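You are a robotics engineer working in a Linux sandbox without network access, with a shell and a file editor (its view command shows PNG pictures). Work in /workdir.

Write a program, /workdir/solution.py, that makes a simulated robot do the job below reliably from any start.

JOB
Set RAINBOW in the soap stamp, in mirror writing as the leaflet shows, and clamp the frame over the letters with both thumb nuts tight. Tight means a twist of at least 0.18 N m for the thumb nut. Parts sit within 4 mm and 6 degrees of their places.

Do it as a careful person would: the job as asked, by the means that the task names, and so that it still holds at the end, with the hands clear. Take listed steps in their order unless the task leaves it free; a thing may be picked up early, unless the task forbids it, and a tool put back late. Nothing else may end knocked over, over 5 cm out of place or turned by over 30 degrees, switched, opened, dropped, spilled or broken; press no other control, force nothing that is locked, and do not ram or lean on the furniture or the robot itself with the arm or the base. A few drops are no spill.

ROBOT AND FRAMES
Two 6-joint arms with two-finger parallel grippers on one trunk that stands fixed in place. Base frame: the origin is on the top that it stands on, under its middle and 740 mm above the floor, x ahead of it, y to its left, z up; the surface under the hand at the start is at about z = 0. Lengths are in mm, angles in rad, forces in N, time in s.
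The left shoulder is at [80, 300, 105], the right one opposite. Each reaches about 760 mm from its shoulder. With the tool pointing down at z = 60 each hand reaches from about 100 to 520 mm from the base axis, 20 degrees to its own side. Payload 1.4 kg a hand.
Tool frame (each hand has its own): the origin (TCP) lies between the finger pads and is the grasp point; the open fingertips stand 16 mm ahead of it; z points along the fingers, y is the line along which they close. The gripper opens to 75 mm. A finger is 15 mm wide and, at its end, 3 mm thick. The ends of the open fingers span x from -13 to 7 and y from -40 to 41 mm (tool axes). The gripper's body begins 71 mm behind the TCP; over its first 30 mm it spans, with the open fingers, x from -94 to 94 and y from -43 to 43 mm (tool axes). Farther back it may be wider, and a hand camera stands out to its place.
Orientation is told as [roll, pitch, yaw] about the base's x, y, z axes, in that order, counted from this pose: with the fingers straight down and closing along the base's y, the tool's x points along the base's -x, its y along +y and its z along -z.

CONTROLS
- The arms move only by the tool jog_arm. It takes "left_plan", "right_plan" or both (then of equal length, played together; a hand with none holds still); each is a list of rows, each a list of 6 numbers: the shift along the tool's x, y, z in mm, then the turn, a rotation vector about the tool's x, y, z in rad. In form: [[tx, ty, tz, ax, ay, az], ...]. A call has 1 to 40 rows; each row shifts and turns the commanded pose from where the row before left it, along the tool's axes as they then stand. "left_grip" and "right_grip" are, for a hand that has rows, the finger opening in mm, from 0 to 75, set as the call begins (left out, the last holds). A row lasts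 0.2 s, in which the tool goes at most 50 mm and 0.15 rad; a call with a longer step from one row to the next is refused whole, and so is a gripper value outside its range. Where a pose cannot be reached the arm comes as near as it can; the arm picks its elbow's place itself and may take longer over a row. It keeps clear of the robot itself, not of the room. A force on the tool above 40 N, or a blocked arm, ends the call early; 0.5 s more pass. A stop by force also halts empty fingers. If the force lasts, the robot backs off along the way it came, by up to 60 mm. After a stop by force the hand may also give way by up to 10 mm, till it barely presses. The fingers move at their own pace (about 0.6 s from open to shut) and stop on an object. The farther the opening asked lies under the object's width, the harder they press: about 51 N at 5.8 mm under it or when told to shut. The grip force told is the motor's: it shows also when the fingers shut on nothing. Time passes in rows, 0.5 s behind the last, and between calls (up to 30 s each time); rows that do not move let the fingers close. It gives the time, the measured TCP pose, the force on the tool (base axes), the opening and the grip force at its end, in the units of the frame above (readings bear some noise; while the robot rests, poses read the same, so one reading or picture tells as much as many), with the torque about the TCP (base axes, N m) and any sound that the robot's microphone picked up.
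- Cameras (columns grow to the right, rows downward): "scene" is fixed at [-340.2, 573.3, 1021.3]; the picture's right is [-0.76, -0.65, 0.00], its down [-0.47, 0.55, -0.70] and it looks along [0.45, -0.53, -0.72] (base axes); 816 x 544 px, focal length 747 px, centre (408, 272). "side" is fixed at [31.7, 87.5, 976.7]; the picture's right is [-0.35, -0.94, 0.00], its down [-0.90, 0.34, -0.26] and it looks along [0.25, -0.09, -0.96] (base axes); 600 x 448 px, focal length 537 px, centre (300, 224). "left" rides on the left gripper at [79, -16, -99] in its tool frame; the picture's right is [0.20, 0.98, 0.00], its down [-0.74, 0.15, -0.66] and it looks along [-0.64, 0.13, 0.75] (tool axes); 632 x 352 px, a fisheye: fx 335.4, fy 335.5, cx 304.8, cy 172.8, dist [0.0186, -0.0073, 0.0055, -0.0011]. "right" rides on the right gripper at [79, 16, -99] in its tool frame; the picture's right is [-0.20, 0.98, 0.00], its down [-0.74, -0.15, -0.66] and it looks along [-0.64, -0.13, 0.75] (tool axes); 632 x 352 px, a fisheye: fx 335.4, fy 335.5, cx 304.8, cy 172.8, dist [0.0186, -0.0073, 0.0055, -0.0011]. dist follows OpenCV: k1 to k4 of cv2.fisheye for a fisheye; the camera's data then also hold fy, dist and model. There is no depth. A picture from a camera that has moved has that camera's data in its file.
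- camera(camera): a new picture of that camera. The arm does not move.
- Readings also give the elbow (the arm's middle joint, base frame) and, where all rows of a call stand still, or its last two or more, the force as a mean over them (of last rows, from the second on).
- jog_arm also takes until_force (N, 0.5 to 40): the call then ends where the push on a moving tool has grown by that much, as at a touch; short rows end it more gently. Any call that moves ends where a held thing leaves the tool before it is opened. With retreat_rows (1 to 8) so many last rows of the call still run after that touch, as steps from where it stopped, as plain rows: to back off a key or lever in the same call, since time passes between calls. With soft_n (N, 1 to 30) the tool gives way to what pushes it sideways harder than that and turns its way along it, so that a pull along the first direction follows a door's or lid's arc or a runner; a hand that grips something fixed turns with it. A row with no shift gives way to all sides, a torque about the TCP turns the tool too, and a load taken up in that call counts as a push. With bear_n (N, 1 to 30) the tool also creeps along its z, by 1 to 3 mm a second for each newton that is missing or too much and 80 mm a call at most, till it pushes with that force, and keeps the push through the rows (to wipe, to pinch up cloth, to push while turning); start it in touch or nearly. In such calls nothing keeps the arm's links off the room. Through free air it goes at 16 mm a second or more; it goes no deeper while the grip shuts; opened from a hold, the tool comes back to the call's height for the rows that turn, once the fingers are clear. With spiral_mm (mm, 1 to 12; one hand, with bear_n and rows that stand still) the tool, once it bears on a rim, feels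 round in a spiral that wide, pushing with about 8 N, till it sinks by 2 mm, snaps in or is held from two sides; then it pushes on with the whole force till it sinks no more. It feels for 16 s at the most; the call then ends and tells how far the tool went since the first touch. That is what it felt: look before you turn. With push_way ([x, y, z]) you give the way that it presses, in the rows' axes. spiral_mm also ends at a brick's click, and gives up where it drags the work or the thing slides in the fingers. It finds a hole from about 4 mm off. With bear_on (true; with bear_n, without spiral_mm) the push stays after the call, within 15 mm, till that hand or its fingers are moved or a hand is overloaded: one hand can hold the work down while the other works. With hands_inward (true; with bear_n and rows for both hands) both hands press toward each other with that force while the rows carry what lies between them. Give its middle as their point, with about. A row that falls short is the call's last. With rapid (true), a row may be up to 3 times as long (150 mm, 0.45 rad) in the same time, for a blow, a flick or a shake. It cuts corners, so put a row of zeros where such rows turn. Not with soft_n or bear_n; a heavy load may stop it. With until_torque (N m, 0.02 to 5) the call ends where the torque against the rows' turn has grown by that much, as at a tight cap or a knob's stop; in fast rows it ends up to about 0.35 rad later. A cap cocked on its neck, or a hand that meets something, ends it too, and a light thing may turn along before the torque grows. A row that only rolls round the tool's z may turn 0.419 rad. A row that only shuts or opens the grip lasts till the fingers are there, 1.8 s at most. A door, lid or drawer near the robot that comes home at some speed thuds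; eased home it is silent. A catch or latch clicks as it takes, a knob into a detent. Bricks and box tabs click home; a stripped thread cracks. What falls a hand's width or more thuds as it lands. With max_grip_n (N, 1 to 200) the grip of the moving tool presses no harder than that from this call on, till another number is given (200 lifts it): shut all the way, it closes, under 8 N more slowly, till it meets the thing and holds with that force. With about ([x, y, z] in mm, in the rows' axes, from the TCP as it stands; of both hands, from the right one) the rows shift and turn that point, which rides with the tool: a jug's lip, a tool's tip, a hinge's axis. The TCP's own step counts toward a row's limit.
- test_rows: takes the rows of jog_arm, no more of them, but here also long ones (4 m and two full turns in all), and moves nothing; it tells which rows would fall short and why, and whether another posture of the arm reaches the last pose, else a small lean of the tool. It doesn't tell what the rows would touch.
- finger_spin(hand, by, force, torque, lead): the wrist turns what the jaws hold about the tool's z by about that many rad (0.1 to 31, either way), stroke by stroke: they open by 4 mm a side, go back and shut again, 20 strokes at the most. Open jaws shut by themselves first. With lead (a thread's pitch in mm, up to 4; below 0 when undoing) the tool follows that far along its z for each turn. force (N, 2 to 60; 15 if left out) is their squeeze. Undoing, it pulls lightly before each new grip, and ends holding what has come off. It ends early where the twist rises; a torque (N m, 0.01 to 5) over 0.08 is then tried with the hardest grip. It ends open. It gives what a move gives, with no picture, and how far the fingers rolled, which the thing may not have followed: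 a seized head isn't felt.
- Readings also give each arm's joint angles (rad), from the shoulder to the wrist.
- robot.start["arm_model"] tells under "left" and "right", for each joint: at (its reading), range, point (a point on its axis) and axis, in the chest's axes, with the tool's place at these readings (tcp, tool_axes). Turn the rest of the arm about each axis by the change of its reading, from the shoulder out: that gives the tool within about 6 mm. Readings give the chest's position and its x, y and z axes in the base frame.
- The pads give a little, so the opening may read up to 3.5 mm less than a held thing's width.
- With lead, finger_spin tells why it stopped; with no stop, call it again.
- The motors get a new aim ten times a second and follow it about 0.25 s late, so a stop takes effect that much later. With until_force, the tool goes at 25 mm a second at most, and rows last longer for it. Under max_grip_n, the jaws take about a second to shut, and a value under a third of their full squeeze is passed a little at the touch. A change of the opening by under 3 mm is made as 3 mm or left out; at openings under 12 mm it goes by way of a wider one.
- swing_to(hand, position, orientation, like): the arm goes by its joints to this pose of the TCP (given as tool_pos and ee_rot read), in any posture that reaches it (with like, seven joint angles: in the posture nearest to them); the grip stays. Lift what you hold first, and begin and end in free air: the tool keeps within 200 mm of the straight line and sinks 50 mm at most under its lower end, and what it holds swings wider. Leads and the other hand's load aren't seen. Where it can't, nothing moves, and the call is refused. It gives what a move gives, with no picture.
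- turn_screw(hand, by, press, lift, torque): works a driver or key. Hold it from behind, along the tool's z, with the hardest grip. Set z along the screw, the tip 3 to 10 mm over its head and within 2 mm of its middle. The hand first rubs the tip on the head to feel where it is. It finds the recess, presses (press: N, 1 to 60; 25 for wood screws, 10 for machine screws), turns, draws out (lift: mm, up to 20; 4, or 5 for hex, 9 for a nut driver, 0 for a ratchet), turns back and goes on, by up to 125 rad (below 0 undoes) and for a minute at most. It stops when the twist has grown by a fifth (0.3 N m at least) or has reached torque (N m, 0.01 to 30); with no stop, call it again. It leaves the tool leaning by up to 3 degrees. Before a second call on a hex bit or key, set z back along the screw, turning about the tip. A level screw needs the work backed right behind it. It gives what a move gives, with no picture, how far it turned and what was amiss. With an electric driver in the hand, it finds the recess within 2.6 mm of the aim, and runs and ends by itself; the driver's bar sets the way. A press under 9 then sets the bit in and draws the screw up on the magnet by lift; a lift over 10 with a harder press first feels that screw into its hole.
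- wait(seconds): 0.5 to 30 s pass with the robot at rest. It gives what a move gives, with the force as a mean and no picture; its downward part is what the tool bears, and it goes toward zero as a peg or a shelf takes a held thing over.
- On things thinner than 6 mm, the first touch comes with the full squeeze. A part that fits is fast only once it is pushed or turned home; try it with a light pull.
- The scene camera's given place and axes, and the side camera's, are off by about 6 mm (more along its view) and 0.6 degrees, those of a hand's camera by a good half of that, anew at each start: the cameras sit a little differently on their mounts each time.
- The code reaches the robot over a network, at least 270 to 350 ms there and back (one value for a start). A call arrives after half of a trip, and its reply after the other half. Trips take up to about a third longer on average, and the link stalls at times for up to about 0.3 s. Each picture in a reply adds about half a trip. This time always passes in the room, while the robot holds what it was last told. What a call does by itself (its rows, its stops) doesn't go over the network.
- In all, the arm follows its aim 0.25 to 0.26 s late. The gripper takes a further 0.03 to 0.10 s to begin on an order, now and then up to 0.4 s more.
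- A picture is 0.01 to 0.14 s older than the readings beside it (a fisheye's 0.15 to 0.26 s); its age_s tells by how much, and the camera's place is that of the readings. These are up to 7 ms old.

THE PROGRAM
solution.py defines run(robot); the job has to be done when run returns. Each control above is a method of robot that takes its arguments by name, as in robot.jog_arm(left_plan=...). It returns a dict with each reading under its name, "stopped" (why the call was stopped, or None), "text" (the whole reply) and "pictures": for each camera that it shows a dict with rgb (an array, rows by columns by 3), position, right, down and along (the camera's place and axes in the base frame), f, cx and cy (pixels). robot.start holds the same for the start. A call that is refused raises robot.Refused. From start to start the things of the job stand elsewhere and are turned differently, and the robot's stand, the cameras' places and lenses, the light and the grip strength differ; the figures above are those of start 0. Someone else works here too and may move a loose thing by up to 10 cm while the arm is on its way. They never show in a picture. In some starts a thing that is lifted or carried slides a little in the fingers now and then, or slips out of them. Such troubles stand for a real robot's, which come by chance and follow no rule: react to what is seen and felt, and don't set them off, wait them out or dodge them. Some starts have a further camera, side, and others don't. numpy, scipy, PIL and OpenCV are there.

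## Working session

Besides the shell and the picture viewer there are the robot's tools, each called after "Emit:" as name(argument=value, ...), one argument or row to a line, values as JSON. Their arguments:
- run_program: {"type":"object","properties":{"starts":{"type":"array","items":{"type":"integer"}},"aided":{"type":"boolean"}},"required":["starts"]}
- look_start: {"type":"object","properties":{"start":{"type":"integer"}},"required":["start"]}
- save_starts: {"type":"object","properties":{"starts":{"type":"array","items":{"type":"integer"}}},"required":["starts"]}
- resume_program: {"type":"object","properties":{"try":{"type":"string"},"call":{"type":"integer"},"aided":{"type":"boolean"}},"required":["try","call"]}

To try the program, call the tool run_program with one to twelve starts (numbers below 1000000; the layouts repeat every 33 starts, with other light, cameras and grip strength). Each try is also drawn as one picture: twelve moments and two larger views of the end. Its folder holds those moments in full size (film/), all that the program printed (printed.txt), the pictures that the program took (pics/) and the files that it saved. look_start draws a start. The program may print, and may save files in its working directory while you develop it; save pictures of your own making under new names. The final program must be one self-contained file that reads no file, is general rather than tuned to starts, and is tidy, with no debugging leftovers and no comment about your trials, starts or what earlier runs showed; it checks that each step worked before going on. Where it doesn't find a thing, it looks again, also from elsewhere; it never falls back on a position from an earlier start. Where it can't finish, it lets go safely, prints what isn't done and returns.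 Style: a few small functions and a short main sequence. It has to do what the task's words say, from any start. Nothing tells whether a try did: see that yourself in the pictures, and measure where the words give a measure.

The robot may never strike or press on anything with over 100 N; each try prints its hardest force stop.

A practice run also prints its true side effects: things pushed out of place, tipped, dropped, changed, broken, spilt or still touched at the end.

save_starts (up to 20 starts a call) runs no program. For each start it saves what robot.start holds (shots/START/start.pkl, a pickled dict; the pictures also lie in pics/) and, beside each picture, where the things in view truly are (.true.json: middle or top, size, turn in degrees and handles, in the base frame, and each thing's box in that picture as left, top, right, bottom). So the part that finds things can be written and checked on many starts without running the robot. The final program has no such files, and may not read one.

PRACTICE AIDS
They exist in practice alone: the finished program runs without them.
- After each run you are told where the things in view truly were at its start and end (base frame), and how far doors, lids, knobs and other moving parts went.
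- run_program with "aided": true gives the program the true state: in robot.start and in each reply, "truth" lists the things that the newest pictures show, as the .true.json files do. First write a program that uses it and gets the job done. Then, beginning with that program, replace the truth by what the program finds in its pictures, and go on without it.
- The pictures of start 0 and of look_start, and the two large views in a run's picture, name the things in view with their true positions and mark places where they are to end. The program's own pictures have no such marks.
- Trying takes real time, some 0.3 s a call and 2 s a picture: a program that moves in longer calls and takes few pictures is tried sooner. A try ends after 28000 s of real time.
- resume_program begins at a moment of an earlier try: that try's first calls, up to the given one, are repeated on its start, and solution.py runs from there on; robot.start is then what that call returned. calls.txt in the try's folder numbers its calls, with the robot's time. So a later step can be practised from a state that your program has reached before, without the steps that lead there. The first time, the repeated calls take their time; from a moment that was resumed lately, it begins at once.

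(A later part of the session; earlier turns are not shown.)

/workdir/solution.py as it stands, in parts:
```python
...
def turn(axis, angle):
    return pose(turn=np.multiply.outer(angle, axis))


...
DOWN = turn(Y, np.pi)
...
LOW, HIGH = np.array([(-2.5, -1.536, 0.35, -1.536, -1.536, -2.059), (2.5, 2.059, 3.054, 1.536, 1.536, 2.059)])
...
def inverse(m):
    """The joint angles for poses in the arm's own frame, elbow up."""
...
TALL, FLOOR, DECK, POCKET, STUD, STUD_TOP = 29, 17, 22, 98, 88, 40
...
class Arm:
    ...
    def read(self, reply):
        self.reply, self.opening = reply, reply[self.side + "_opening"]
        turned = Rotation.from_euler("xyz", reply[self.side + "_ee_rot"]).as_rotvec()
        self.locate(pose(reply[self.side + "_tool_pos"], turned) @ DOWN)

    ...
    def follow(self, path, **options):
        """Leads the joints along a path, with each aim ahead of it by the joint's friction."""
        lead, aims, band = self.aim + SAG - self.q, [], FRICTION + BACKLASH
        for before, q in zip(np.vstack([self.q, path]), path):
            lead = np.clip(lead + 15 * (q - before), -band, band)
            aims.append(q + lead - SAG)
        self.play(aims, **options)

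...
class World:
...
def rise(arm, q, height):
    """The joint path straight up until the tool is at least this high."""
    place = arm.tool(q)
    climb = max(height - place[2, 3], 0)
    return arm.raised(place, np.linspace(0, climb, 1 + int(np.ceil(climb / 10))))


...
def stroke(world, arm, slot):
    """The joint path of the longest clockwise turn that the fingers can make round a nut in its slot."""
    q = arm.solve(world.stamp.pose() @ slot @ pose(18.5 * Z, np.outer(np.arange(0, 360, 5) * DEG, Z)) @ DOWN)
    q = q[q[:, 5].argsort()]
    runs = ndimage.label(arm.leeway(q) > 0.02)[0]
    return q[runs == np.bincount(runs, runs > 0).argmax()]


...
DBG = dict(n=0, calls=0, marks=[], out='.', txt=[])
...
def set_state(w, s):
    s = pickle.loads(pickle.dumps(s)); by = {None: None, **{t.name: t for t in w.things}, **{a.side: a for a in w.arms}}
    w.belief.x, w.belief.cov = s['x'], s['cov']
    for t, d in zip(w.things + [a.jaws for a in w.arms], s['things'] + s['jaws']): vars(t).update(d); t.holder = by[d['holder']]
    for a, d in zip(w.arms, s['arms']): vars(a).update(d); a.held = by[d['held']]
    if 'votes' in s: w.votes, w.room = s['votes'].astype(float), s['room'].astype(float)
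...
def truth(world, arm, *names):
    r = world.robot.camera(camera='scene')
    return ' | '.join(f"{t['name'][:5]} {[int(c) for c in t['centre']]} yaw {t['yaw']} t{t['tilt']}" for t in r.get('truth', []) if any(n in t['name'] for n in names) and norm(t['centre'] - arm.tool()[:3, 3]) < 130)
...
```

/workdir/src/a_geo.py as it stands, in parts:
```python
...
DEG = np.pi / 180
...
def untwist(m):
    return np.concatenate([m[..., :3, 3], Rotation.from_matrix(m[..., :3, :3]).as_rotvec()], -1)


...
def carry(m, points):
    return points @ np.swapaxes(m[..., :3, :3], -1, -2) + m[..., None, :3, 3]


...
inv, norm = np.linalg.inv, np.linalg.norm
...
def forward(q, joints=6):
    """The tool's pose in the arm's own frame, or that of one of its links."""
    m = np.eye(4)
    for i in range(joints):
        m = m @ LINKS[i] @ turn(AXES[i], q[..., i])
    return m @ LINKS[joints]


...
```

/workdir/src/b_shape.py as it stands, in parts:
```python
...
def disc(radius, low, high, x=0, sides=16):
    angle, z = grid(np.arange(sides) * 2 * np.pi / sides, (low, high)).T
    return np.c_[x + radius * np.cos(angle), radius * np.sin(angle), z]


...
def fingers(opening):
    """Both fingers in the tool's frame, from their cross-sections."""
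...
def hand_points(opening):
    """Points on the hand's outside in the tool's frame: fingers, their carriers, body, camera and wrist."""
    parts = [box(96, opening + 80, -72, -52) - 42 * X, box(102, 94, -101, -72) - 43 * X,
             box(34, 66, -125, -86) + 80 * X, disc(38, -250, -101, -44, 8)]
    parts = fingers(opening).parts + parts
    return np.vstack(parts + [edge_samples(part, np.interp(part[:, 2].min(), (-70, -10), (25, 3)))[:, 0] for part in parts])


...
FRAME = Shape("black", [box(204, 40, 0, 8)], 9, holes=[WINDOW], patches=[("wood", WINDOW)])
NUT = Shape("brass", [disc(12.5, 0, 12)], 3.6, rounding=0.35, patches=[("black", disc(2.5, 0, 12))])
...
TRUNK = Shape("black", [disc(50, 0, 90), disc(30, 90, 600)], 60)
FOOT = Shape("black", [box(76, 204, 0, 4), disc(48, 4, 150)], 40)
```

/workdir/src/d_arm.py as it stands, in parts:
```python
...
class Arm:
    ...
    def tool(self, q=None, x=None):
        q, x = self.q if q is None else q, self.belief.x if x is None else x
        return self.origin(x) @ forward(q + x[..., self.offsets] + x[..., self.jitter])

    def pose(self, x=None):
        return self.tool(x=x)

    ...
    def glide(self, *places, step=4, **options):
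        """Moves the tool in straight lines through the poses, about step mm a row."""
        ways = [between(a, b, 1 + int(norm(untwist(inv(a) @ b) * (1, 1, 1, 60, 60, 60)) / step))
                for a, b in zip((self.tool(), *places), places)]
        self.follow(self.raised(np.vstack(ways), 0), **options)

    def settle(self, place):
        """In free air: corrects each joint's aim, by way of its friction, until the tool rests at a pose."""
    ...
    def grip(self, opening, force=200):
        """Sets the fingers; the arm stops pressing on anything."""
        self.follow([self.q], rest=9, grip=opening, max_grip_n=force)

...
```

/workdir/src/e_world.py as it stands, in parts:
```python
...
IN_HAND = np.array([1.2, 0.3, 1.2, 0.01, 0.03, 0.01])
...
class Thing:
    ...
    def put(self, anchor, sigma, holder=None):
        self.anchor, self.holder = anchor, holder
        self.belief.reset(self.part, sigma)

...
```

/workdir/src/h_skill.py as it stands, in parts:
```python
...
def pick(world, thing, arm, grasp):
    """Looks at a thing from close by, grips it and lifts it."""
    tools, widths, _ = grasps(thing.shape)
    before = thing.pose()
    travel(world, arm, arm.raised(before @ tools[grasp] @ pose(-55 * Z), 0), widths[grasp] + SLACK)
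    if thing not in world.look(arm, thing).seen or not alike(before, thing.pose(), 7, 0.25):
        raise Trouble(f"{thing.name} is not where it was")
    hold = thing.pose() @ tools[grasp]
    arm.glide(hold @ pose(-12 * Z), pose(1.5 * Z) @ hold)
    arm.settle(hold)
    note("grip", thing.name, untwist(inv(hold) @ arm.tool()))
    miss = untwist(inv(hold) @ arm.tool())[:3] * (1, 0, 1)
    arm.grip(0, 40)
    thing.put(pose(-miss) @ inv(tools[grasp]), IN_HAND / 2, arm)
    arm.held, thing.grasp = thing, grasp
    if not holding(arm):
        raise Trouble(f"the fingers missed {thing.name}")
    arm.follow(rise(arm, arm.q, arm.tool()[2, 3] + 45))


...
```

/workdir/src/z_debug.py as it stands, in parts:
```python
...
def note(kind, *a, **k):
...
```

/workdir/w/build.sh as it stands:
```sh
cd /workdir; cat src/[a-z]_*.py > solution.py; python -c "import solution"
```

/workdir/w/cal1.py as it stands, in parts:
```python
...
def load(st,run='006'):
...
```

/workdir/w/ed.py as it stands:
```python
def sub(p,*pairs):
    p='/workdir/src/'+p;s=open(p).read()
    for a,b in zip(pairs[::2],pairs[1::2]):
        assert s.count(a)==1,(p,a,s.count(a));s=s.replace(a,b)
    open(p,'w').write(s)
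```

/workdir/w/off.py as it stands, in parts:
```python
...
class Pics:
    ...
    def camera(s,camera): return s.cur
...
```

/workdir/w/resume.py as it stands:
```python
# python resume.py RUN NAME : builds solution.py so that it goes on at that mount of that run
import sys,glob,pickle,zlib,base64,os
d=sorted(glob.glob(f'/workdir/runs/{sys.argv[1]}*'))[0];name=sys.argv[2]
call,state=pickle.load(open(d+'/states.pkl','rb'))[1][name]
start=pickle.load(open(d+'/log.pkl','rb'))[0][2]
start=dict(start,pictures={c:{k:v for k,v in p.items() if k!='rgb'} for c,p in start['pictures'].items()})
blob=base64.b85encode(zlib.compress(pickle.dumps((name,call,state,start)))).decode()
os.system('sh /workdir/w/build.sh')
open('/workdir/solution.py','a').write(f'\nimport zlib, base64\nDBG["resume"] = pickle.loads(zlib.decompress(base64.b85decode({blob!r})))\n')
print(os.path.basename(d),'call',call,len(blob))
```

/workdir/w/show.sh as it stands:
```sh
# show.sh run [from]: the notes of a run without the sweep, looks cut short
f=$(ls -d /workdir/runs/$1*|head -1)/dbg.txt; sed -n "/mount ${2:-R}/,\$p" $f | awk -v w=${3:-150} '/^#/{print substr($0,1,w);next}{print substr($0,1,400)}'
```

View /tmp/a.png

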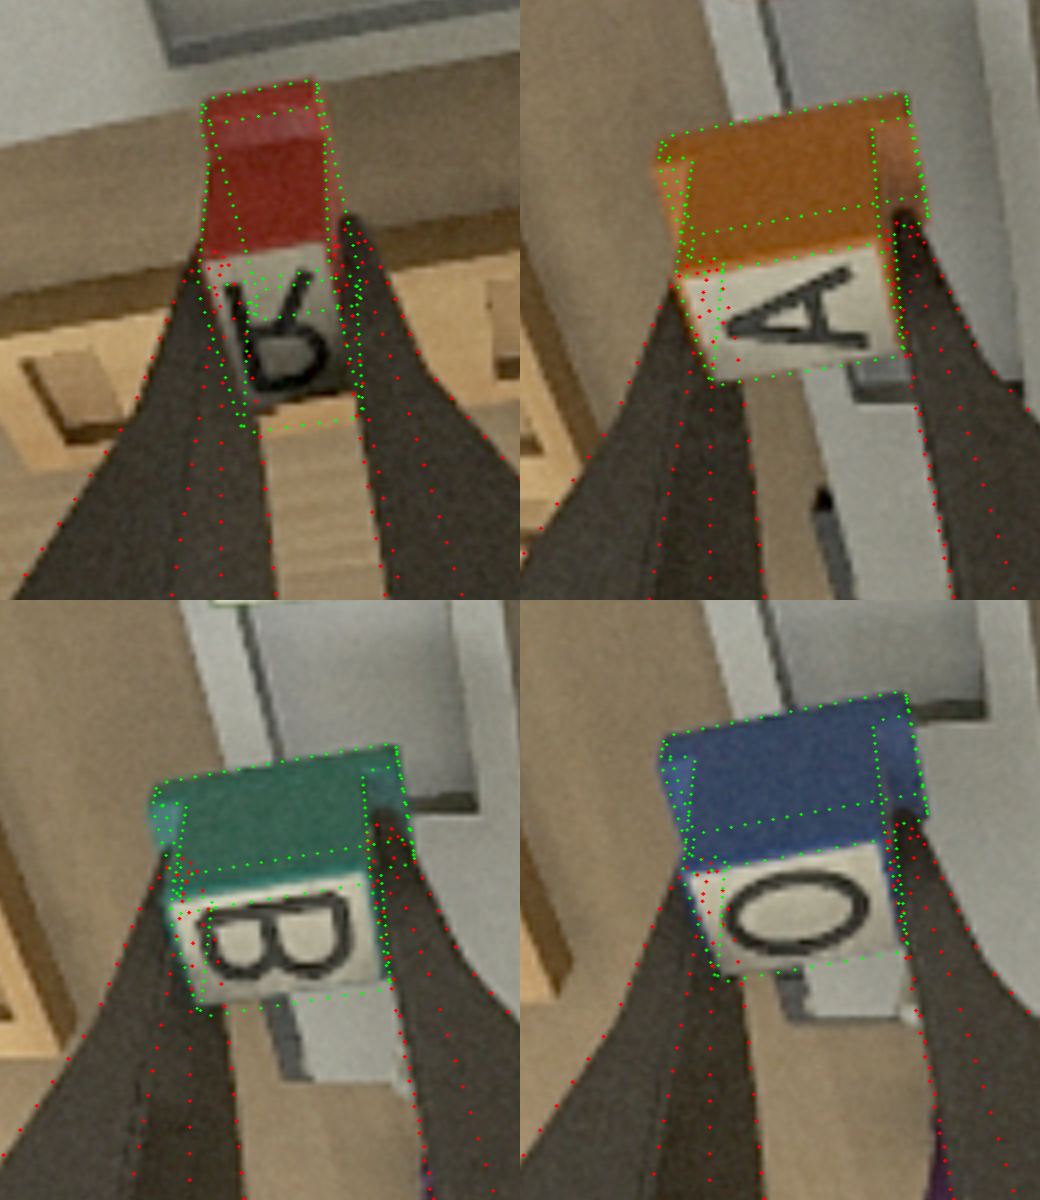

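```bash
cd /workdir/w; python - <<'EOF'
import pickle,numpy as np
np.set_printoptions(precision=2,suppress=True,linewidth=200)
for run,c in (('019',287),('022',307)):
    log=pickle.load(open(f'/workdir/runs/{run}_start0/log.pkl','rb'))
    r=log[c][2];print([l for l in r['text'].split('\n') if 'short' in l or l.startswith(('right_tool','right_joint','right_contact'))],len(log[c][1]['right_plan']))
    p=[p for p in pickle.load(open(f'/workdir/runs/{run}_start0/plays.pkl','rb')) if p[0]==c][0]
    print(p[3],p[4][-1],p[5]);print(np.array(log[c][1]['right_plan'])[-6:])
EOF
```

```text
['right_tool_pos: [143.4, -199.7, 23.6]', 'right_contact_force: [-0.2, 0.3, 2.2]', 'right_joint angles: [1.154, -0.438, 0.0, 2.573, 0.969, 1.595, -0.791]', "right hand out of reach, approached as far as the arm can: row 15 (row 15: the arm would meet the robot's body; short by 4.0 mm and 0.0 rad)"] 17
[ 1.14 -0.51  2.42  1.21  0.   -0.78] [ 1.16 -0.42  2.6   0.93 -0.   -0.8 ] [ 1.15 -0.44  2.57  0.97  0.03 -0.79]
[[ 0.1  0.3  3.9 -0.  -0.  -0. ]
 [ 0.1  0.4  3.4  0.   0.   0. ]
 [ 0.2  0.3  3.5  0.   0.   0. ]
 [ 0.1  0.3  3.4  0.   0.   0. ]
 [ 0.   0.   0.   0.   0.   0. ]
 [ 0.   0.   0.   0.   0.   0. ]]
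['right_tool_pos: [143.7, -200.2, 21.1]', 'right_contact_force: [-0.8, 0.6, 2.2]', 'right_joint angles: [1.206, -0.485, 0.0, 2.609, 0.988, 1.593, -1.075]', "right hand out of reach, approached as far as the arm can: row 14 (row 14: the arm would meet the robot's body; short by 3.0 mm and 0.0 rad)"] 16
[ 1.22 -0.52  2.44  1.19  0.01 -1.05] [ 1.2  -0.48  2.64  0.95  0.01 -1.08] [ 1.2  -0.49  2.61  0.99  0.02 -1.08]
[[ 0.1  0.4  3.8  0.  -0.  -0. ]
 [-0.5  0.5  3.4  0.  -0.  -0. ]
 [-0.4  0.5  3.5 -0.  -0.  -0. ]
 [-0.4  0.5  3.4 -0.  -0.  -0. ]
 [ 0.   0.   0.   0.   0.   0. ]
 [ 0.   0.   0.   0.   0.   0. ]]
```

```bash
cd /workdir/w; cat > t11.py <<'EOF'
# nearest approach of the hand model to the arm's own base axis, for plays that fell short or came near
import sys,pickle,glob,numpy as np
sys.path.insert(0,'/workdir');import solution as S
for d in sorted(sum([glob.glob(f'/workdir/runs/{int(a):03d}_*') for a in sys.argv[1:]],[])):
    log=pickle.load(open(d+'/log.pkl','rb'))
    for c,side,q0,aim0,aims,q1,f,k,t in pickle.load(open(d+'/plays.pkl','rb')):
        short='short by' in log[c][2]['text']
        P=S.carry(S.forward(q1 if short else aims[-1]),S.hand_points(40));P=P[P[:,2]<80]
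        if not len(P): continue
        r=np.hypot(P[:,0],P[:,1]);i=r.argmin()
        if short or r[i]<72: print(d[-11:],c,'SHORT' if short else '',round(r[i],1),P[i].round(),(q1 if short else aims[-1]).round(2))
EOF
OMP_NUM_THREADS=1 python t11.py 18 19 20 22 | head -30
```

```text
/019_start0 285  69.4 [22. 66. 36.] [ 1.14 -0.51  2.42  1.21  0.   -0.78]
/019_start0 287 SHORT 75.6 [71. 27. 41.] [ 1.15 -0.44  2.57  0.97  0.03 -0.79]
/019_start0 304  70.9 [46. 54. 62.] [ 0.36 -0.24  2.35  1.    0.03  0.48]
/020_start0 285  69.4 [22. 66. 36.] [ 1.14 -0.51  2.42  1.21  0.   -0.78]
/020_start0 287 SHORT 69.4 [69. 10. 42.] [ 1.13 -0.42  2.56  0.97  0.03 -0.72]
/020_start0 379  71.2 [71. -4. 12.] [ 0.24 -0.53  2.52  1.12  0.01  1.97]
/020_start0 380  71.2 [71. -4. 12.] [ 0.24 -0.53  2.52  1.12  0.01  1.97]
/020_start0 394  71.3 [71. -4. 13.] [ 0.24 -0.53  2.52  1.12  0.01  1.97]
/020_start0 469  71.2 [71. -4. 12.] [ 0.24 -0.53  2.52  1.12  0.01  1.97]
/020_start0 470  71.9 [72. -3. 12.] [ 0.24 -0.52  2.52  1.11  0.01  1.97]
/022_start0 285  69.4 [22. 66. 36.] [ 1.14 -0.51  2.42  1.21  0.   -0.78]
/022_start0 289  60.6 [32. 51. 78.] [ 1.24 -0.6   2.29  1.42 -0.   -1.26]
/022_start0 291  66.9 [65. 14. 46.] [ 1.12 -0.45  2.41  1.16  0.05 -0.65]
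/022_start0 299  66.7 [42. 52. 33.] [ 1.23 -0.56  2.45  1.2   0.04 -1.11]
/022_start0 303  59.8 [32. 50. 78.] [ 1.24 -0.6   2.29  1.42  0.   -1.26]
/022_start0 305  68.5 [37. 58. 31.] [ 1.22 -0.52  2.44  1.19  0.01 -1.05]
/022_start0 307 SHORT 67.7 [ 40.  55. -14.] [ 1.2  -0.49  2.61  0.99  0.02 -1.08]
```

```bash
cd /workdir/w; python - <<'EOF'
from ed import sub
sub('b_shape.py',"disc(48, 4, 150)]","disc(72, 4, 125)]")
sub('h_skill.py','''    """Looks at a thing from close by, grips it and lifts it."""''','''    """Looks at a thing from close by, grips it and lifts it. For a flat thing the fingertips go down to the top."""''',
"""    arm.glide(hold @ pose(-12 * Z), pose(1.5 * Z) @ hold)
    arm.settle(hold)
    note("grip", thing.name, untwist(inv(hold) @ arm.tool()))
    miss = untwist(inv(hold) @ arm.tool())[:3] * (1, 0, 1)
    arm.grip(0, 40)
    thing.put(pose(-miss) @ inv(tools[grasp]), IN_HAND / 2, arm)
""","""    flat = thing.shape in (FRAME, NUT)
    arm.glide(hold @ pose(-12 * Z), pose(3 * Z) @ hold)
    arm.settle(pose(1.5 * Z) @ hold)
    if flat:
        arm.glide(pose(-4.5 * Z) @ hold, step=2)
    note("grip", thing.name, untwist(inv(hold) @ arm.tool()), arm.reply[arm.side + "_contact_force"])
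    arm.grip(0, 40)
    tips = flat * carry(arm.tool(), fingers(widths[grasp]).corners)[:, 2].min()
    miss = untwist(inv(hold) @ pose(-tips * Z) @ arm.tool())[:3] * (1, 0, 1)
    thing.put(pose(-miss) @ inv(tools[grasp]), IN_HAND * (0.8, 0.5, 0.5 if flat else 2, 0.5, 0.5, 0.5), arm)
""")
EOF
python resume.py 019 "nut 1"
```

```text
019_start0 call 284 228468
```

Emit:
resume_program(
  try="019_start0",
  call=284,
  aided=true,
)

```text
start 0: the program crashed; ended at 1591 s after 207 calls; force stops 0; side effects: none; picture: runs/023_start0/film.png
truly, at the start (base frame, mm): red letter block middle [395.0, -165.0, 15.0], turned 26.0 degrees; orange letter block middle [330.0, 1.0, 15.0], turned -125.0 degrees; yellow letter block middle [261.0, 106.0, 15.0], turned 154.0 degrees; green letter block middle [150.0, 113.0, 15.0], turned -136.0 degrees; teal letter block middle [381.0, -101.0, 15.0], turned 165.0 degrees; blue letter block middle [76.0, -103.0, 15.0], turned 0.0 degrees; purple letter block middle [217.0, 20.0, 15.0], turned 8.0 degrees; clamp frame middle [292.0, -329.0, 4.0], turned -5.0 degrees; thumb nut middle [306.0, 121.0, 6.0], turned 64.0 degrees; thumb nut middle [146.0, -212.0, 6.0], turned 5.0 degrees; red soap arch middle [298.0, -442.0, 27.0], turned -86.0 degrees; letter rack middle [315.0, -140.0, 6.0], turned -90.0 degrees; stamp leaflet middle [552.0, -106.0, 133.0], turned -93.0 degrees; soap stamp body middle [217.0, -140.0, 20.0], turned -90.0 degrees; green soap arch middle [213.0, -458.0, 17.0], turned -94.0 degrees; yellow soap arch middle [355.0, -600.0, 20.0], turned -93.0 degrees
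truly, at the end (base frame, mm): red letter block middle [217.0, -179.0, 30.0], turned -91.0 degrees; orange letter block middle [217.0, -165.0, 30.0], turned -91.0 degrees; yellow letter block middle [217.0, -153.0, 30.0], turned 89.0 degrees; green letter block middle [217.0, -141.0, 30.0], turned -91.0 degrees; teal letter block middle [217.0, -128.0, 31.0], turned -91.0 degrees; blue letter block middle [217.0, -114.0, 31.0], turned 90.0 degrees; purple letter block middle [217.0, -99.0, 31.0], turned -90.0 degrees; clamp frame middle [218.0, -140.0, 27.0], turned 90.0 degrees; thumb nut middle [306.0, 121.0, 6.0], turned 64.0 degrees; thumb nut middle [216.0, -227.0, 36.0], turned -33.0 degrees; soap stamp body middle [217.0, -139.0, 20.0], turned -90.0 degrees; letter rack middle [315.0, -140.0, 6.0], turned -90.0 degrees; red soap arch middle [298.0, -442.0, 27.0], turned -86.0 degrees; green soap arch middle [213.0, -458.0, 17.0], turned -94.0 degrees; stamp leaflet middle [552.0, -106.0, 133.0], turned -93.0 degrees; rainbow mould middle [240.0, -600.0, 20.0], turned -90.0 degrees
the right arm was stopped: out of reach
the right arm was stopped: out of reach
the right arm was stopped: stopped in row 13 (right hand): the held thing left the tool; the commanded pose is now the measured one
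nut 1 is not where it was
cpu 19
Traceback (most recent call last):
  File "solution.py", line 1371, in run
    try: _run(tap)
         ~~~~^^^^^
  File "solution.py", line 1309, in run
    mount(world, nut, pose((x, 0, 31), np.outer(np.arange(0, 360, 20) * DEG, Z)), set_nut, 3 * DEG)
    ~~~~~^^^^^^^^^^^^^^^^^^^^^^^^^^^^^^^^^^^^^^^^^^^^^^^^^^^^^^^^^^^^^^^^^^^^^^^^^^^^^^^^^^^^^^^^^^
  File "solution.py", line 1396, in mount
    return _mount(w, thing, *a, **k)
  File "solution.py", line 1290, in mount
    raise Trouble(f"{thing.name} could not be put in its place")
<run_path>.Trouble: nut 1 could not be put in its place
```

```bash
cd /workdir; sh w/show.sh 023 "nut 1" 0 | grep -v '^$' | cut -c1-200 | head -70
```

```text
==== mount nut 1 at call 284
plan nut 1 right 38 [140.  30.   0.] cost=9.9 direct=inf least=5.4 tool=[[0.1, -0.1, -1.0], [-1.3, 1.1, 17.8]]
   c291 jog_arm: None | 
trouble the right arm was stopped: out of reach
plan nut 1 right 39 [170.  30.   0.] cost=10.8 direct=inf least=5.4 tool=[[0.3, -0.2, -0.9], [-2.6, 2.2, 17.4]]
   c301 jog_arm: None | 
trouble the right arm was stopped: out of reach
plan nut 1 right 8 [170.  45.   0.] cost=10.5 direct=inf least=5.3 tool=[[-0.2, -0.1, -1.0], [1.6, 0.6, 17.8]]
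grip nut 1 [-1.29  1.71 -1.43 -0.   -0.   -0.  ] [1.6, -3.4, 17.3]
hold nut 1 24.8 [ 1.88  0.28 -0.32  0.01 -0.01  0.  ]
plan nut 1 right 12 direct cost=5.6 direct=5.6 least=5.3 tool=[[0.0, 0.0, -1.0], [-0.0, -0.0, 18.0]]
grip nut 1 [ 0.68  0.64 -1.9  -0.    0.    0.  ] [-1.1, 3.9, 9.3]
hold nut 1 24.1 [ 0.31  0.04 -1.57 -0.   -0.03  0.  ]
T thumb [216, -229, 75] yaw -9.0 t2 | soap  [216, -141, 20] yaw -90.0 t0 [ 215.4  -230.55   77.28]
hold nut 1 24.1 [ 0.19  0.01 -1.45  0.   -0.02 -0.  ]
T thumb [216, -234, 48] yaw -9.0 t1 | soap  [216, -141, 20] yaw -90.0 t0 [ 215.3  -235.19   50.46]
on stud [ 5.85 -0.34  9.63] [0.8, -0.5, 11.5] thumb [216, -234, 45] yaw -9.0 t0 | soap  [216, -141, 20] yaw -90.0 t0
shaken [ 3.69 -0.57  9.73] [-4.2, -1.6, 7.8] thumb [215, -232, 46] yaw -9.0 t2 | soap  [216, -141, 20] yaw -90.0 t0
shaken [-0.54 -2.4   9.26] [4.6, -1.4, 2.7] thumb [214, -229, 45] yaw -9.0 t1 | soap  [216, -141, 20] yaw -90.0 t0
shaken [0.2  0.04 6.7 ] [1.1, 5.7, 1.2] thumb [217, -229, 43] yaw -10.0 t0 | soap  [217, -141, 20] yaw -90.0 t0
shaken [0.11 0.14 6.63] [-6.2, -0.7, 3.5] thumb [217, -229, 43] yaw -10.0 t0 | soap  [217, -141, 20] yaw -90.0 t0
shaken [-0.61 -0.26  6.46] [3.4, -2.4, 1.8] thumb [217, -229, 43] yaw -10.0 t0 | soap  [217, -141, 20] yaw -90.0 t0
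shaken [ 0.39 -0.08  6.26] [-1.0, 0.5, 0.4] thumb [217, -229, 43] yaw -10.0 t0 | soap  [217, -141, 20] yaw -90.0 t0
pressed [-0.1  -0.5   6.34] [2.0, -1.8, 11.0] thumb [217, -229, 43] yaw -10.0 t0 | soap  [217, -141, 20] yaw -90.0 t0
T thumb [217, -229, 43] yaw -10.0 t0 | soap  [217, -141, 20] yaw -90.0 t0
path 51 [ 0.73 -0.49  2.5   1.09  0.03 -1.91] [ 0.23 -0.5   2.5   1.09  0.03  1.95]
gripped 25.2 19.3 [-0.34 -0.51  0.31]
T 29/0.05/25.2 26/0.13/25.2 26/0.1/25.2 23/0.11/25.2 thumb [216, -229, 42] yaw 104.0 t0 | soap  [216, -141, 20] yaw -90.0 t0 [-0.12  0.82  5.74]
gripped 25.2 18.4 [-0.19 -0.18  0.44]
T 23/0.07/24.5 28/0.12/24.5 22/0.11/24.5 21/0.09/24.5 thumb [216, -229, 41] yaw -137.0 t0 | soap  [216, -141, 20] yaw -90.0 t0 [0.02 1.23 5.63]
gripped 24.5 18.5 [ 0.94 -1.27  0.73]
T 23/0.1/24.5 38/0.14/24.5 34/0.14/24.5 26/0.13/24.5 thumb [216, -229, 41] yaw -27.0 t0 | soap  [216, -141, 20] yaw -90.0 t0 [0.4  1.63 5.52]
gripped 24.5 15.8 [ 0.11 -0.87  0.85]
T 30/0.08/24.5 38/0.17/24.5 24/0.16/24.5 16/0.11/24.5 thumb [216, -229, 40] yaw 81.0 t0 | soap  [216, -141, 20] yaw -90.0 t0 [-0.39  2.49  5.41]
gripped 24.5 18.5 [-0.18 -0.75  0.99]
T 26/0.11/24.1 31/0.08/24.1 26/0.08/24.1 23/0.09/24.1 thumb [216, -228, 39] yaw -170.0 t0 | soap  [216, -140, 20] yaw -90.0 t0 [-0.39  2.99  5.31]
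gripped 24.1 16.6 [ 1.2  -0.29 -2.13]
T 22/0.07/24.1 29/0.08/24.1 17/0.08/24.1 19/0.07/24.1 thumb [216, -228, 39] yaw -64.0 t0 | soap  [216, -140, 20] yaw -90.0 t0 [-1.24  3.09  5.21]
gripped 24.1 17.0 [ 0.29 -1.14  0.29]
T 24/0.11/24.1 34/0.12/24.1 17/0.11/24.1 14/0.07/24.1 thumb [216, -228, 38] yaw 45.0 t0 | soap  [216, -140, 20] yaw -90.0 t0 [-1.49  4.43  5.08]
gripped 24.1 18.7 [ 0.01 -0.18 -0.43]
T 20/0.11/24.1 28/0.11/24.1 19/0.07/24.1 14/0.1/24.1 thumb [216, -228, 37] yaw 151.0 t0 | soap  [216, -140, 20] yaw -90.0 t0 [-1.45  4.38  5.  ]
gripped 24.1 17.9 [-0.38 -1.47  0.34]
T 21/0.06/24.1 28/0.1/24.1 29/0.1/24.1 11/0.1/24.1 thumb [216, -228, 36] yaw -101.0 t0 | soap  [216, -140, 20] yaw -90.0 t0 [-1.9   4.5   4.95]
gripped 24.1 19.8 [-0.77 -1.52  0.97]
T 28/0.1/24.1 30/0.12/24.1 35/0.26/24.8 32/0.33/24.1 thumb [216, -229, 36] yaw 84.0 t0 | soap  [217, -141, 20] yaw -91.0 t0 [-1.36  3.43  4.9 ]
gripped 24.1 18.7 [-0.82 -0.82  1.  ]
T 44/0.27/24.8 19/0.1/24.5 26/0.13/24.8 23/0.21/25.2 thumb [216, -227, 36] yaw 24.0 t1 | soap  [217, -139, 20] yaw -91.0 t0 [-1.27  3.46  4.89]
gripped 25.2 18.8 [ 0.36 -0.63  0.42]
   c487 jog_arm: stopped in row 13 (right hand): the held thing left the tool; the commanded pose is now the measured one | stopped in row 13 (right hand): the held thing left the tool; the commanded 
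trouble the right arm was stopped: stopped in row 13 (right hand): the held thing left the tool; the commanded pose is now the measured one
plan nut 1 right 32 direct cost=8.1 direct=8.1 least=7.0 tool=[[-0.0, 0.0, -1.0], [0.0, -0.0, 18.0]]
trouble nut 1 is not where it was
```

```bash
cd /workdir/w; OMP_NUM_THREADS=1 python t11.py 23 | grep SHORT; python - <<'EOF'
import pickle,numpy as np
log=pickle.load(open(f'/workdir/runs/023_start0/log.pkl','rb'))
for c in (291,301):
    r=log[c][2];print([l[-110:] for l in r['text'].split('\n') if 'short' in l or l.startswith(('right_tool','right_joint','right_ee','right_elb'))],len(log[c][1]['right_plan']))
for c in range(455,462): print(c,log[c][0],log[c][2].get('right_opening'),log[c][2].get('right_ft_torque'))
EOF
grep -n '^#' ../runs/023_start0/dbg.txt | tail -7 | cut -c1-140
```

```text
/023_start0 291 SHORT 71.6 [70. 16. 51.] [ 1.24 -0.25  2.52  0.98  0.13 -0.63]
/023_start0 301 SHORT 68.7 [62. 30. 23.] [ 1.3  -0.05  2.43  1.02  0.19 -0.49]
['right_tool_pos: [143.2, -200.1, 18.7]', 'right_ee_rot: [-0.04, 0.159, 1.876]', 'right_joint angles: [1.244, -0.248, 0.0, 2.519, 0.976, 1.696, -0.63]', 'right_elbow: [45.9, -342.8, 361.0]', "ached as far as the arm can: row 1 (row 1: the arm would meet the robot's body; short by 4.0 mm and 0.017 rad)"] 3
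['right_tool_pos: [141.8, -198.5, 16.6]', 'right_ee_rot: [-0.038, 0.326, 1.808]', 'right_joint angles: [1.302, -0.049, 0.0, 2.435, 1.025, 1.761, -0.489]', 'right_elbow: [62.0, -293.0, 369.1]', "ached as far as the arm can: row 1 (row 1: the arm would meet the robot's body; short by 4.0 mm and 0.017 rad)"] 6
455 jog_arm 24.1 [0.06, 0.0, 0.1]
456 jog_arm 40.2 [-0.04, -0.07, 0.05]
457 camera None None
458 camera None None
459 jog_arm 41.3 [0.0, -0.05, -0.07]
460 jog_arm 41.3 [0.0, -0.09, -0.05]
461 jog_arm 40.9 [0.01, 0.07, -0.01]
52:#14 c424 look r [ 215. -227.   52.] ['nut 1', 'stamp', 'frame']: frame .81m.47/.19/.93/1 nut 1 .68m.65/1/.59/0
55:#15 c435 look r [ 215. -228.   51.] ['nut 1', 'stamp', 'frame']: frame .79m.45/.18/.92/0 nut 1 .75m.68/1/.52/0
58:#16 c446 look r [ 214. -227.   51.] ['nut 1', 'stamp', 'frame']: frame .83m.47/.19/.89/1 nut 1 .76m.69/1/.49/0
61:#17 c457 look r [ 213. -229.   50.] ['nut 1', 'stamp', 'frame']: frame .82m.46/.19/.89/1 nut 1 .73m.68/1/.52/0
64:#18 c468 look r [ 215. -228.   52.] ['nut 1', 'stamp', 'frame']: frame .81m.44/.17/.49/7 nut 1 .80m.70/1/.51/0
67:#19 c479 look r [ 215. -228.   51.] ['nut 1', 'stamp', 'frame']: frame .81m.46/.17/.90/2 nut 1!! .67m.62/1/.41/0
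73:#20 c491 look r [ 217. -227.  108.] ['nut 1']: rack .47m.53/.59/.89/0 nut 1!! .79m.75/1/.43/2
```

```bash
cd /workdir/w; cat > probe.py <<'EOF'
# python probe.py RUN LOOK script.py : solution.py = state before that look + probe(world) of the script
import sys,glob,pickle,zlib,base64,os
d=sorted(glob.glob(f'/workdir/runs/{sys.argv[1]}*'))[0]
n,call,side,wanted,state=[s for s in pickle.load(open(d+'/states.pkl','rb'))[0] if s[0]==int(sys.argv[2])][0]
start=pickle.load(open(d+'/log.pkl','rb'))[0][2]
start=dict(start,pictures={c:{k:v for k,v in p.items() if k!='rgb'} for c,p in start['pictures'].items()})
blob=base64.b85encode(zlib.compress(pickle.dumps(('',call,state,start)))).decode()
os.system('sh /workdir/w/build.sh')
open('/workdir/solution.py','a').write(f'\nimport zlib, base64\nDBG["resume"] = pickle.loads(zlib.decompress(base64.b85decode({blob!r})))\n'+open(sys.argv[3]).read()+'''
def _run(tap):
    w = World(tap); set_state(w, DBG.pop('resume')[2]); probe(w)
''')
print(os.path.basename(d),'call',call)
EOF
cat > p_tq.py <<'EOF'
def probe(world):
    arm = world.arms[0]; slot = pose((STUD, 0, 31))
    T = lambda: truth(world, arm, 'nut', 'body')
    path = stroke(world, arm, slot)
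    arm.follow(path[::-1]); arm.glide(arm.tool(path[0])); arm.grip(0, 200)
    note('grip', arm.opening, arm.reply['right_grasp_force'], T())
    arm.follow(path[:16])
    last = 16
    for i in range(16, len(path), 2):
        arm.follow(path[i:i + 2], rest=3); last = i
        tq = arm.reply['right_ft_torque'][2]
        note(i * 5, f'lag {(arm.aim - arm.q)[5] * 1e3:.0f} tq {tq} op {arm.opening} F', arm.reply['right_contact_force'], T())
        if tq > .62: break
    arm.grip(40); note('open', T())
    arm.follow(rise(arm, arm.q, 100))
    # reach limits near the base
    out = []
    rng = np.random.default_rng(1)
    start = forward(arm.aim)
    for i in range(330):
        r, a = rng.uniform(85, 190), rng.uniform(-0.6, 2.0)
        P = pose((r * np.cos(a), r * np.sin(a), rng.uniform(15, 45) - 105), rng.uniform(-np.pi, np.pi) * Z) @ turn(Y, rng.choice([0, 0, -.3, .3])) @ DOWN
        q = inverse(P)
        if min((q - LOW).min(), (HIGH - q).min()) < .03: continue
        rows = [untwist(inv(start) @ P).round(4).tolist()]
        try: t = world.robot.r.test_rows(right_plan=rows)['text']
        except world.robot.Refused as e: t = 'REF ' + str(e)
        out.append((P, t))
    pickle.dump(out, open('reach.pkl', 'wb'))
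EOF
python probe.py 023 17 p_tq.py
```

```text
023_start0 call 456
```

Emit:
resume_program(
  try="023_start0",
  call=456,
  aided=true,
)

```text
start 0: the program ran to its end; ended at 1630 s after 290 calls; force stops 0; side effects: none; picture: runs/024_start0/film.png
truly, at the start (base frame, mm): red letter block middle [395.0, -165.0, 15.0], turned 26.0 degrees; orange letter block middle [330.0, 1.0, 15.0], turned -125.0 degrees; yellow letter block middle [261.0, 106.0, 15.0], turned 154.0 degrees; green letter block middle [150.0, 113.0, 15.0], turned -136.0 degrees; teal letter block middle [381.0, -101.0, 15.0], turned 165.0 degrees; blue letter block middle [76.0, -103.0, 15.0], turned 0.0 degrees; purple letter block middle [217.0, 20.0, 15.0], turned 8.0 degrees; clamp frame middle [292.0, -329.0, 4.0], turned -5.0 degrees; thumb nut middle [306.0, 121.0, 6.0], turned 64.0 degrees; thumb nut middle [146.0, -212.0, 6.0], turned 5.0 degrees; red soap arch middle [298.0, -442.0, 27.0], turned -86.0 degrees; letter rack middle [315.0, -140.0, 6.0], turned -90.0 degrees; stamp leaflet middle [552.0, -106.0, 133.0], turned -93.0 degrees; soap stamp body middle [217.0, -140.0, 20.0], turned -90.0 degrees; green soap arch middle [213.0, -458.0, 17.0], turned -94.0 degrees; yellow soap arch middle [355.0, -600.0, 20.0], turned -93.0 degrees
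truly, at the end (base frame, mm): red letter block middle [217.0, -180.0, 30.0], turned -91.0 degrees; orange letter block middle [217.0, -166.0, 30.0], turned -91.0 degrees; yellow letter block middle [217.0, -154.0, 30.0], turned 89.0 degrees; green letter block middle [217.0, -142.0, 30.0], turned -91.0 degrees; teal letter block middle [217.0, -128.0, 31.0], turned -91.0 degrees; blue letter block middle [217.0, -115.0, 31.0], turned 89.0 degrees; purple letter block middle [218.0, -99.0, 31.0], turned -91.0 degrees; clamp frame middle [218.0, -140.0, 27.0], turned 89.0 degrees; thumb nut middle [306.0, 121.0, 6.0], turned 64.0 degrees; thumb nut middle [216.0, -227.0, 36.0], turned 8.0 degrees; soap stamp body middle [217.0, -139.0, 20.0], turned -91.0 degrees; letter rack middle [315.0, -140.0, 6.0], turned -90.0 degrees; red soap arch middle [298.0, -442.0, 27.0], turned -86.0 degrees; green soap arch middle [213.0, -458.0, 17.0], turned -94.0 degrees; stamp leaflet middle [552.0, -106.0, 133.0], turned -93.0 degrees; rainbow mould middle [240.0, -600.0, 20.0], turned -90.0 degrees
cpu 2
```

```bash
cd /workdir; cut -c1-170 runs/024_start0/dbg.txt | head -30; python - <<'EOF'
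import pickle,collections,re
o=pickle.load(open('runs/024_start0/reach.pkl','rb'))
for k,v in collections.Counter(re.sub(r'[-\d.]+','#',t)[:260] for P,t in o).most_common(6): print(v,k)
EOF
```

```text
grip 24.1 50.9 thumb [218, -227, 36] yaw -101.0 t0 | soap  [217, -139, 20] yaw -90.0 t0
80 lag 26 tq 0.1 op 23.8 F [-1.8, -2.0, -1.6] thumb [216, -227, 36] yaw 176.0 t0 | soap  [216, -139, 20] yaw -90.0 t0
90 lag 25 tq 0.11 op 23.8 F [-1.6, -2.3, -1.7] thumb [216, -227, 36] yaw 166.0 t0 | soap  [216, -139, 20] yaw -90.0 t0
100 lag 25 tq 0.11 op 23.8 F [-3.0, -1.3, -1.0] thumb [216, -227, 36] yaw 156.0 t0 | soap  [216, -139, 20] yaw -90.0 t0
110 lag 28 tq 0.12 op 23.8 F [-3.1, -1.7, -2.1] thumb [216, -227, 36] yaw 146.0 t0 | soap  [216, -139, 20] yaw -90.0 t0
120 lag 31 tq 0.16 op 23.8 F [-0.1, -1.7, -4.3] thumb [216, -227, 36] yaw 137.0 t0 | soap  [216, -139, 20] yaw -90.0 t0
130 lag 29 tq 0.16 op 23.8 F [5.1, 1.0, -0.1] thumb [216, -227, 36] yaw 127.0 t1 | soap  [216, -139, 20] yaw -90.0 t1
140 lag 25 tq 0.18 op 23.8 F [3.6, 1.6, -1.9] thumb [216, -227, 36] yaw 116.0 t1 | soap  [216, -139, 20] yaw -90.0 t1
150 lag 26 tq 0.24 op 23.8 F [3.0, 0.7, -1.9] thumb [216, -227, 36] yaw 107.0 t1 | soap  [216, -139, 20] yaw -90.0 t1
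160 lag 31 tq 0.15 op 23.8 F [3.2, 1.6, -0.7] thumb [216, -227, 36] yaw 97.0 t1 | soap  [216, -139, 20] yaw -90.0 t1
170 lag 30 tq 0.17 op 23.8 F [3.5, 1.0, -1.5] thumb [216, -227, 36] yaw 87.0 t1 | soap  [216, -139, 20] yaw -90.0 t1
180 lag 29 tq 0.14 op 23.8 F [3.9, 0.3, -1.1] thumb [216, -227, 36] yaw 77.0 t1 | soap  [217, -139, 20] yaw -90.0 t1
190 lag 28 tq 0.17 op 23.8 F [4.1, 0.6, -2.6] thumb [216, -227, 36] yaw 67.0 t1 | soap  [217, -139, 20] yaw -91.0 t1
200 lag 29 tq 0.17 op 23.8 F [3.4, -0.5, -2.3] thumb [216, -227, 36] yaw 57.0 t1 | soap  [217, -139, 20] yaw -91.0 t1
210 lag 26 tq 0.18 op 23.8 F [3.1, 1.8, -1.6] thumb [216, -227, 36] yaw 47.0 t1 | soap  [217, -139, 20] yaw -91.0 t1
220 lag 29 tq 0.24 op 23.8 F [3.2, 3.4, -1.1] thumb [216, -227, 36] yaw 37.0 t1 | soap  [217, -139, 20] yaw -91.0 t1
230 lag 29 tq 0.22 op 23.8 F [2.8, 3.1, -0.8] thumb [216, -227, 36] yaw 27.0 t1 | soap  [217, -139, 20] yaw -91.0 t1
240 lag 23 tq 0.23 op 23.8 F [3.5, -1.7, -0.4] thumb [216, -227, 36] yaw 18.0 t1 | soap  [217, -139, 20] yaw -91.0 t1
250 lag 24 tq 0.24 op 23.8 F [5.0, -2.2, -0.6] thumb [216, -227, 36] yaw 9.0 t1 | soap  [217, -139, 20] yaw -91.0 t1
open thumb [216, -227, 36] yaw 8.0 t1 | soap  [217, -139, 20] yaw -91.0 t0
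81 every row is in reach
45 right hand would fall short: row # (row #: joint # at its end (# is at the shoulder); short by # mm and # rad; another posture of the arm reaches the last pose)
39 right hand would fall short: row # (row #: the arm would meet the robot's body; short by # mm and # rad; no clear posture reaches the last pose from here; it does with the tool turned by [#, #, #] rad about the base axes)
26 right hand would fall short: row # (row #: joint # at its end (# is at the shoulder); short by # mm and # rad; no clear posture reaches the last pose from here; it does with the tool turned by [#, #, #] rad about the base axes)
24 right hand would fall short: row # (row #: joint # at its end (# is at the shoulder); short by # mm and # rad; no clear posture reaches the last pose from here)
20 right hand would fall short: row # (row #: the arm would meet the robot's body; short by # mm and # rad; no clear posture reaches the last pose from here)
```

```bash
cd /workdir/w; cat > p_tq.py <<'EOF'
def probe(world):
    arm = world.arms[0]; slot = pose((STUD, 0, 31))
    T = lambda: truth(world, arm, 'nut', 'body')
    path = stroke(world, arm, slot)
    for s in range(4):
        arm.follow(path[::-1]); arm.glide(arm.tool(path[0])); arm.grip(0, 200)
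        note('grip', arm.opening, arm.reply['right_grasp_force'], T())
        n = 17 if s == 0 else 4
        for i in range(0, len(path), n):
            arm.follow(path[i:i + n], rest=3)
            tq = arm.reply['right_ft_torque'][2]; t = T()
            note(i * 5, f'lag {(arm.aim - arm.q)[5] * 1e3:.0f} tq {tq} op {arm.opening} F', arm.reply['right_contact_force'], t)
            done = tq > .7 or abs(float(t.split('yaw')[-1].split()[0]) + 90) > 8
            if done: break
        arm.grip(40); note('open', T())
        path = path[:i + n] if done else path
        if done: break
    arm.follow(rise(arm, arm.q, 100))
EOF
python probe.py 023 17 p_tq.py
```

```text
023_start0 call 456
```

Emit:
resume_program(
  try="023_start0",
  call=456,
  aided=true,
)

```text
start 0: the program ran to its end; ended at 1567 s after 43 calls; force stops 0; side effects: none; picture: runs/025_start0/film.png
truly, at the start (base frame, mm): red letter block middle [395.0, -165.0, 15.0], turned 26.0 degrees; orange letter block middle [330.0, 1.0, 15.0], turned -125.0 degrees; yellow letter block middle [261.0, 106.0, 15.0], turned 154.0 degrees; green letter block middle [150.0, 113.0, 15.0], turned -136.0 degrees; teal letter block middle [381.0, -101.0, 15.0], turned 165.0 degrees; blue letter block middle [76.0, -103.0, 15.0], turned 0.0 degrees; purple letter block middle [217.0, 20.0, 15.0], turned 8.0 degrees; clamp frame middle [292.0, -329.0, 4.0], turned -5.0 degrees; thumb nut middle [306.0, 121.0, 6.0], turned 64.0 degrees; thumb nut middle [146.0, -212.0, 6.0], turned 5.0 degrees; red soap arch middle [298.0, -442.0, 27.0], turned -86.0 degrees; letter rack middle [315.0, -140.0, 6.0], turned -90.0 degrees; stamp leaflet middle [552.0, -106.0, 133.0], turned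 -93.0 degrees; soap stamp body middle [217.0, -140.0, 20.0], turned -90.0 degrees; green soap arch middle [213.0, -458.0, 17.0], turned -94.0 degrees; yellow soap arch middle [355.0, -600.0, 20.0], turned -93.0 degrees
truly, at the end (base frame, mm): red letter block middle [217.0, -179.0, 30.0], turned -91.0 degrees; orange letter block middle [217.0, -165.0, 30.0], turned -90.0 degrees; yellow letter block middle [217.0, -154.0, 30.0], turned 90.0 degrees; green letter block middle [217.0, -142.0, 30.0], turned -90.0 degrees; teal letter block middle [217.0, -128.0, 31.0], turned -90.0 degrees; blue letter block middle [217.0, -115.0, 31.0], turned 90.0 degrees; purple letter block middle [217.0, -99.0, 31.0], turned -90.0 degrees; clamp frame middle [217.0, -140.0, 27.0], turned 90.0 degrees; thumb nut middle [306.0, 121.0, 6.0], turned 64.0 degrees; thumb nut middle [216.0, -227.0, 36.0], turned 40.0 degrees; soap stamp body middle [217.0, -139.0, 20.0], turned -91.0 degrees; letter rack middle [315.0, -140.0, 6.0], turned -90.0 degrees; red soap arch middle [298.0, -442.0, 27.0], turned -86.0 degrees; green soap arch middle [213.0, -458.0, 17.0], turned -94.0 degrees; stamp leaflet middle [552.0, -106.0, 133.0], turned -93.0 degrees; rainbow mould middle [240.0, -600.0, 20.0], turned -90.0 degrees
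cpu 1
```

```bash
cd /workdir; cut -c1-170 runs/025_start0/dbg.txt | sed 's/thumb//;s/soap//;s/\.0 / /g' | head -60
```

```text
grip 24.1 50.9  [216, -228, 36] yaw -101 t0 |   [217, -140, 20] yaw -90 t0
0 lag 24 tq 0.1 op 23.8 F [-3.6, -0.2, -0.7]  [216, -229, 36] yaw -179 t0 |   [217, -141, 20] yaw -90 t0
85 lag 29 tq 0.16 op 23.8 F [4.2, -0.4, -2.4]  [216, -228, 36] yaw 97 t1 |   [216, -140, 20] yaw -90 t1
170 lag 41 tq 0.33 op 24.8 F [4.1, -0.4, -0.4]  [216, -227, 36] yaw 36 t1 |   [217, -139, 20] yaw -91 t1
255 lag 21 tq 0.17 op 24.5 F [3.0, 2.0, -0.4]  [216, -227, 36] yaw 36 t1 |   [217, -139, 20] yaw -91 t0
open  [216, -227, 36] yaw 36 t1 |   [217, -139, 20] yaw -91 t0
grip 24.1 50.9  [216, -228, 36] yaw 41 t0 |   [217, -139, 20] yaw -90 t0
0 lag 65 tq 0.7 op 24.1 F [-1.6, -4.3, 2.2]  [216, -227, 36] yaw 41 t0 |   [217, -139, 20] yaw -91 t0
20 lag 30 tq 0.18 op 24.5 F [-3.4, -0.7, 0.8]  [216, -227, 36] yaw 41 t0 |   [217, -139, 20] yaw -91 t0
40 lag 68 tq 0.66 op 24.5 F [-2.8, -0.9, 1.4]  [216, -227, 36] yaw 41 t0 |   [217, -139, 20] yaw -91 t0
60 lag 25 tq 0.09 op 24.1 F [-1.6, -1.4, 1.0]  [216, -227, 36] yaw 41 t0 |   [217, -139, 20] yaw -91 t0
80 lag 72 tq 0.52 op 24.8 F [-1.8, -2.2, 0.3]  [216, -227, 36] yaw 41 t0 |   [217, -139, 20] yaw -91 t0
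100 lag 35 tq 0.23 op 23.8 F [-2.7, -1.8, -0.3]  [216, -227, 36] yaw 41 t0 |   [217, -139, 20] yaw -91 t0
120 lag 56 tq 0.44 op 24.8 F [3.9, 1.1, 1.4]  [216, -227, 36] yaw 41 t0 |   [217, -139, 20] yaw -91 t0
140 lag 64 tq 0.63 op 23.8 F [3.9, 2.2, -0.1]  [216, -227, 36] yaw 41 t0 |   [217, -139, 20] yaw -91 t0
160 lag 40 tq 0.28 op 24.8 F [3.1, 1.3, 1.0]  [216, -227, 36] yaw 40 t0 |   [217, -139, 20] yaw -91 t0
180 lag 86 tq 0.72 op 24.1 F [4.6, 2.6, 0.5]  [216, -227, 36] yaw 40 t0 |   [217, -139, 20] yaw -91 t0
open  [216, -227, 36] yaw 40 t0 |   [217, -139, 20] yaw -91 t0
```

```bash
cd /workdir/w; cat > p_tq.py <<'EOF'
def probe(world):
    arm = world.arms[0]; slot = pose((STUD, 0, 31))
    def T():
        t = world.robot.camera(camera='scene')['truth']
        n = [x for x in t if 'nut' in x['name'] and x['centre'][1] < 0][0]; b = [x for x in t if 'body' in x['name']][0]
        return f"{n['yaw']:.0f}", b['yaw']
    at = lambda a: arm.tool(path[0]) @ turn(Z, a * DEG)
    def go(angles, tag):
        out = []
        for a in angles:
            arm.glide(at(a), rest=3); t = T()
            out.append(f"{a}:{arm.reply['right_ft_torque'][2]:.2f}>{t[0]}" + ('' if abs(t[1] + 90) < 2 else f'S{t[1]}'))
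        note(tag, *out)
    path = stroke(world, arm, slot)
    arm.follow(path[::-1]); arm.glide(arm.tool(path[0])); arm.grip(0, 200)
    go(range(10, 251, 10), 'first')
    for s in range(2):
        arm.grip(40); note('open', T())
        arm.follow(path[::-1]); arm.settle(arm.tool(path[0])); arm.grip(0, 200); note('grip', T(), arm.opening)
        go(list(range(3, 30, 3)) + list(range(30, 251, 10)), 'again')
    go(range(248, 205, -2), 'back')
    arm.grip(40); note('open', T())
    arm.follow(rise(arm, arm.q, 100))
EOF
python probe.py 023 17 p_tq.py
```

```text
023_start0 call 456
```

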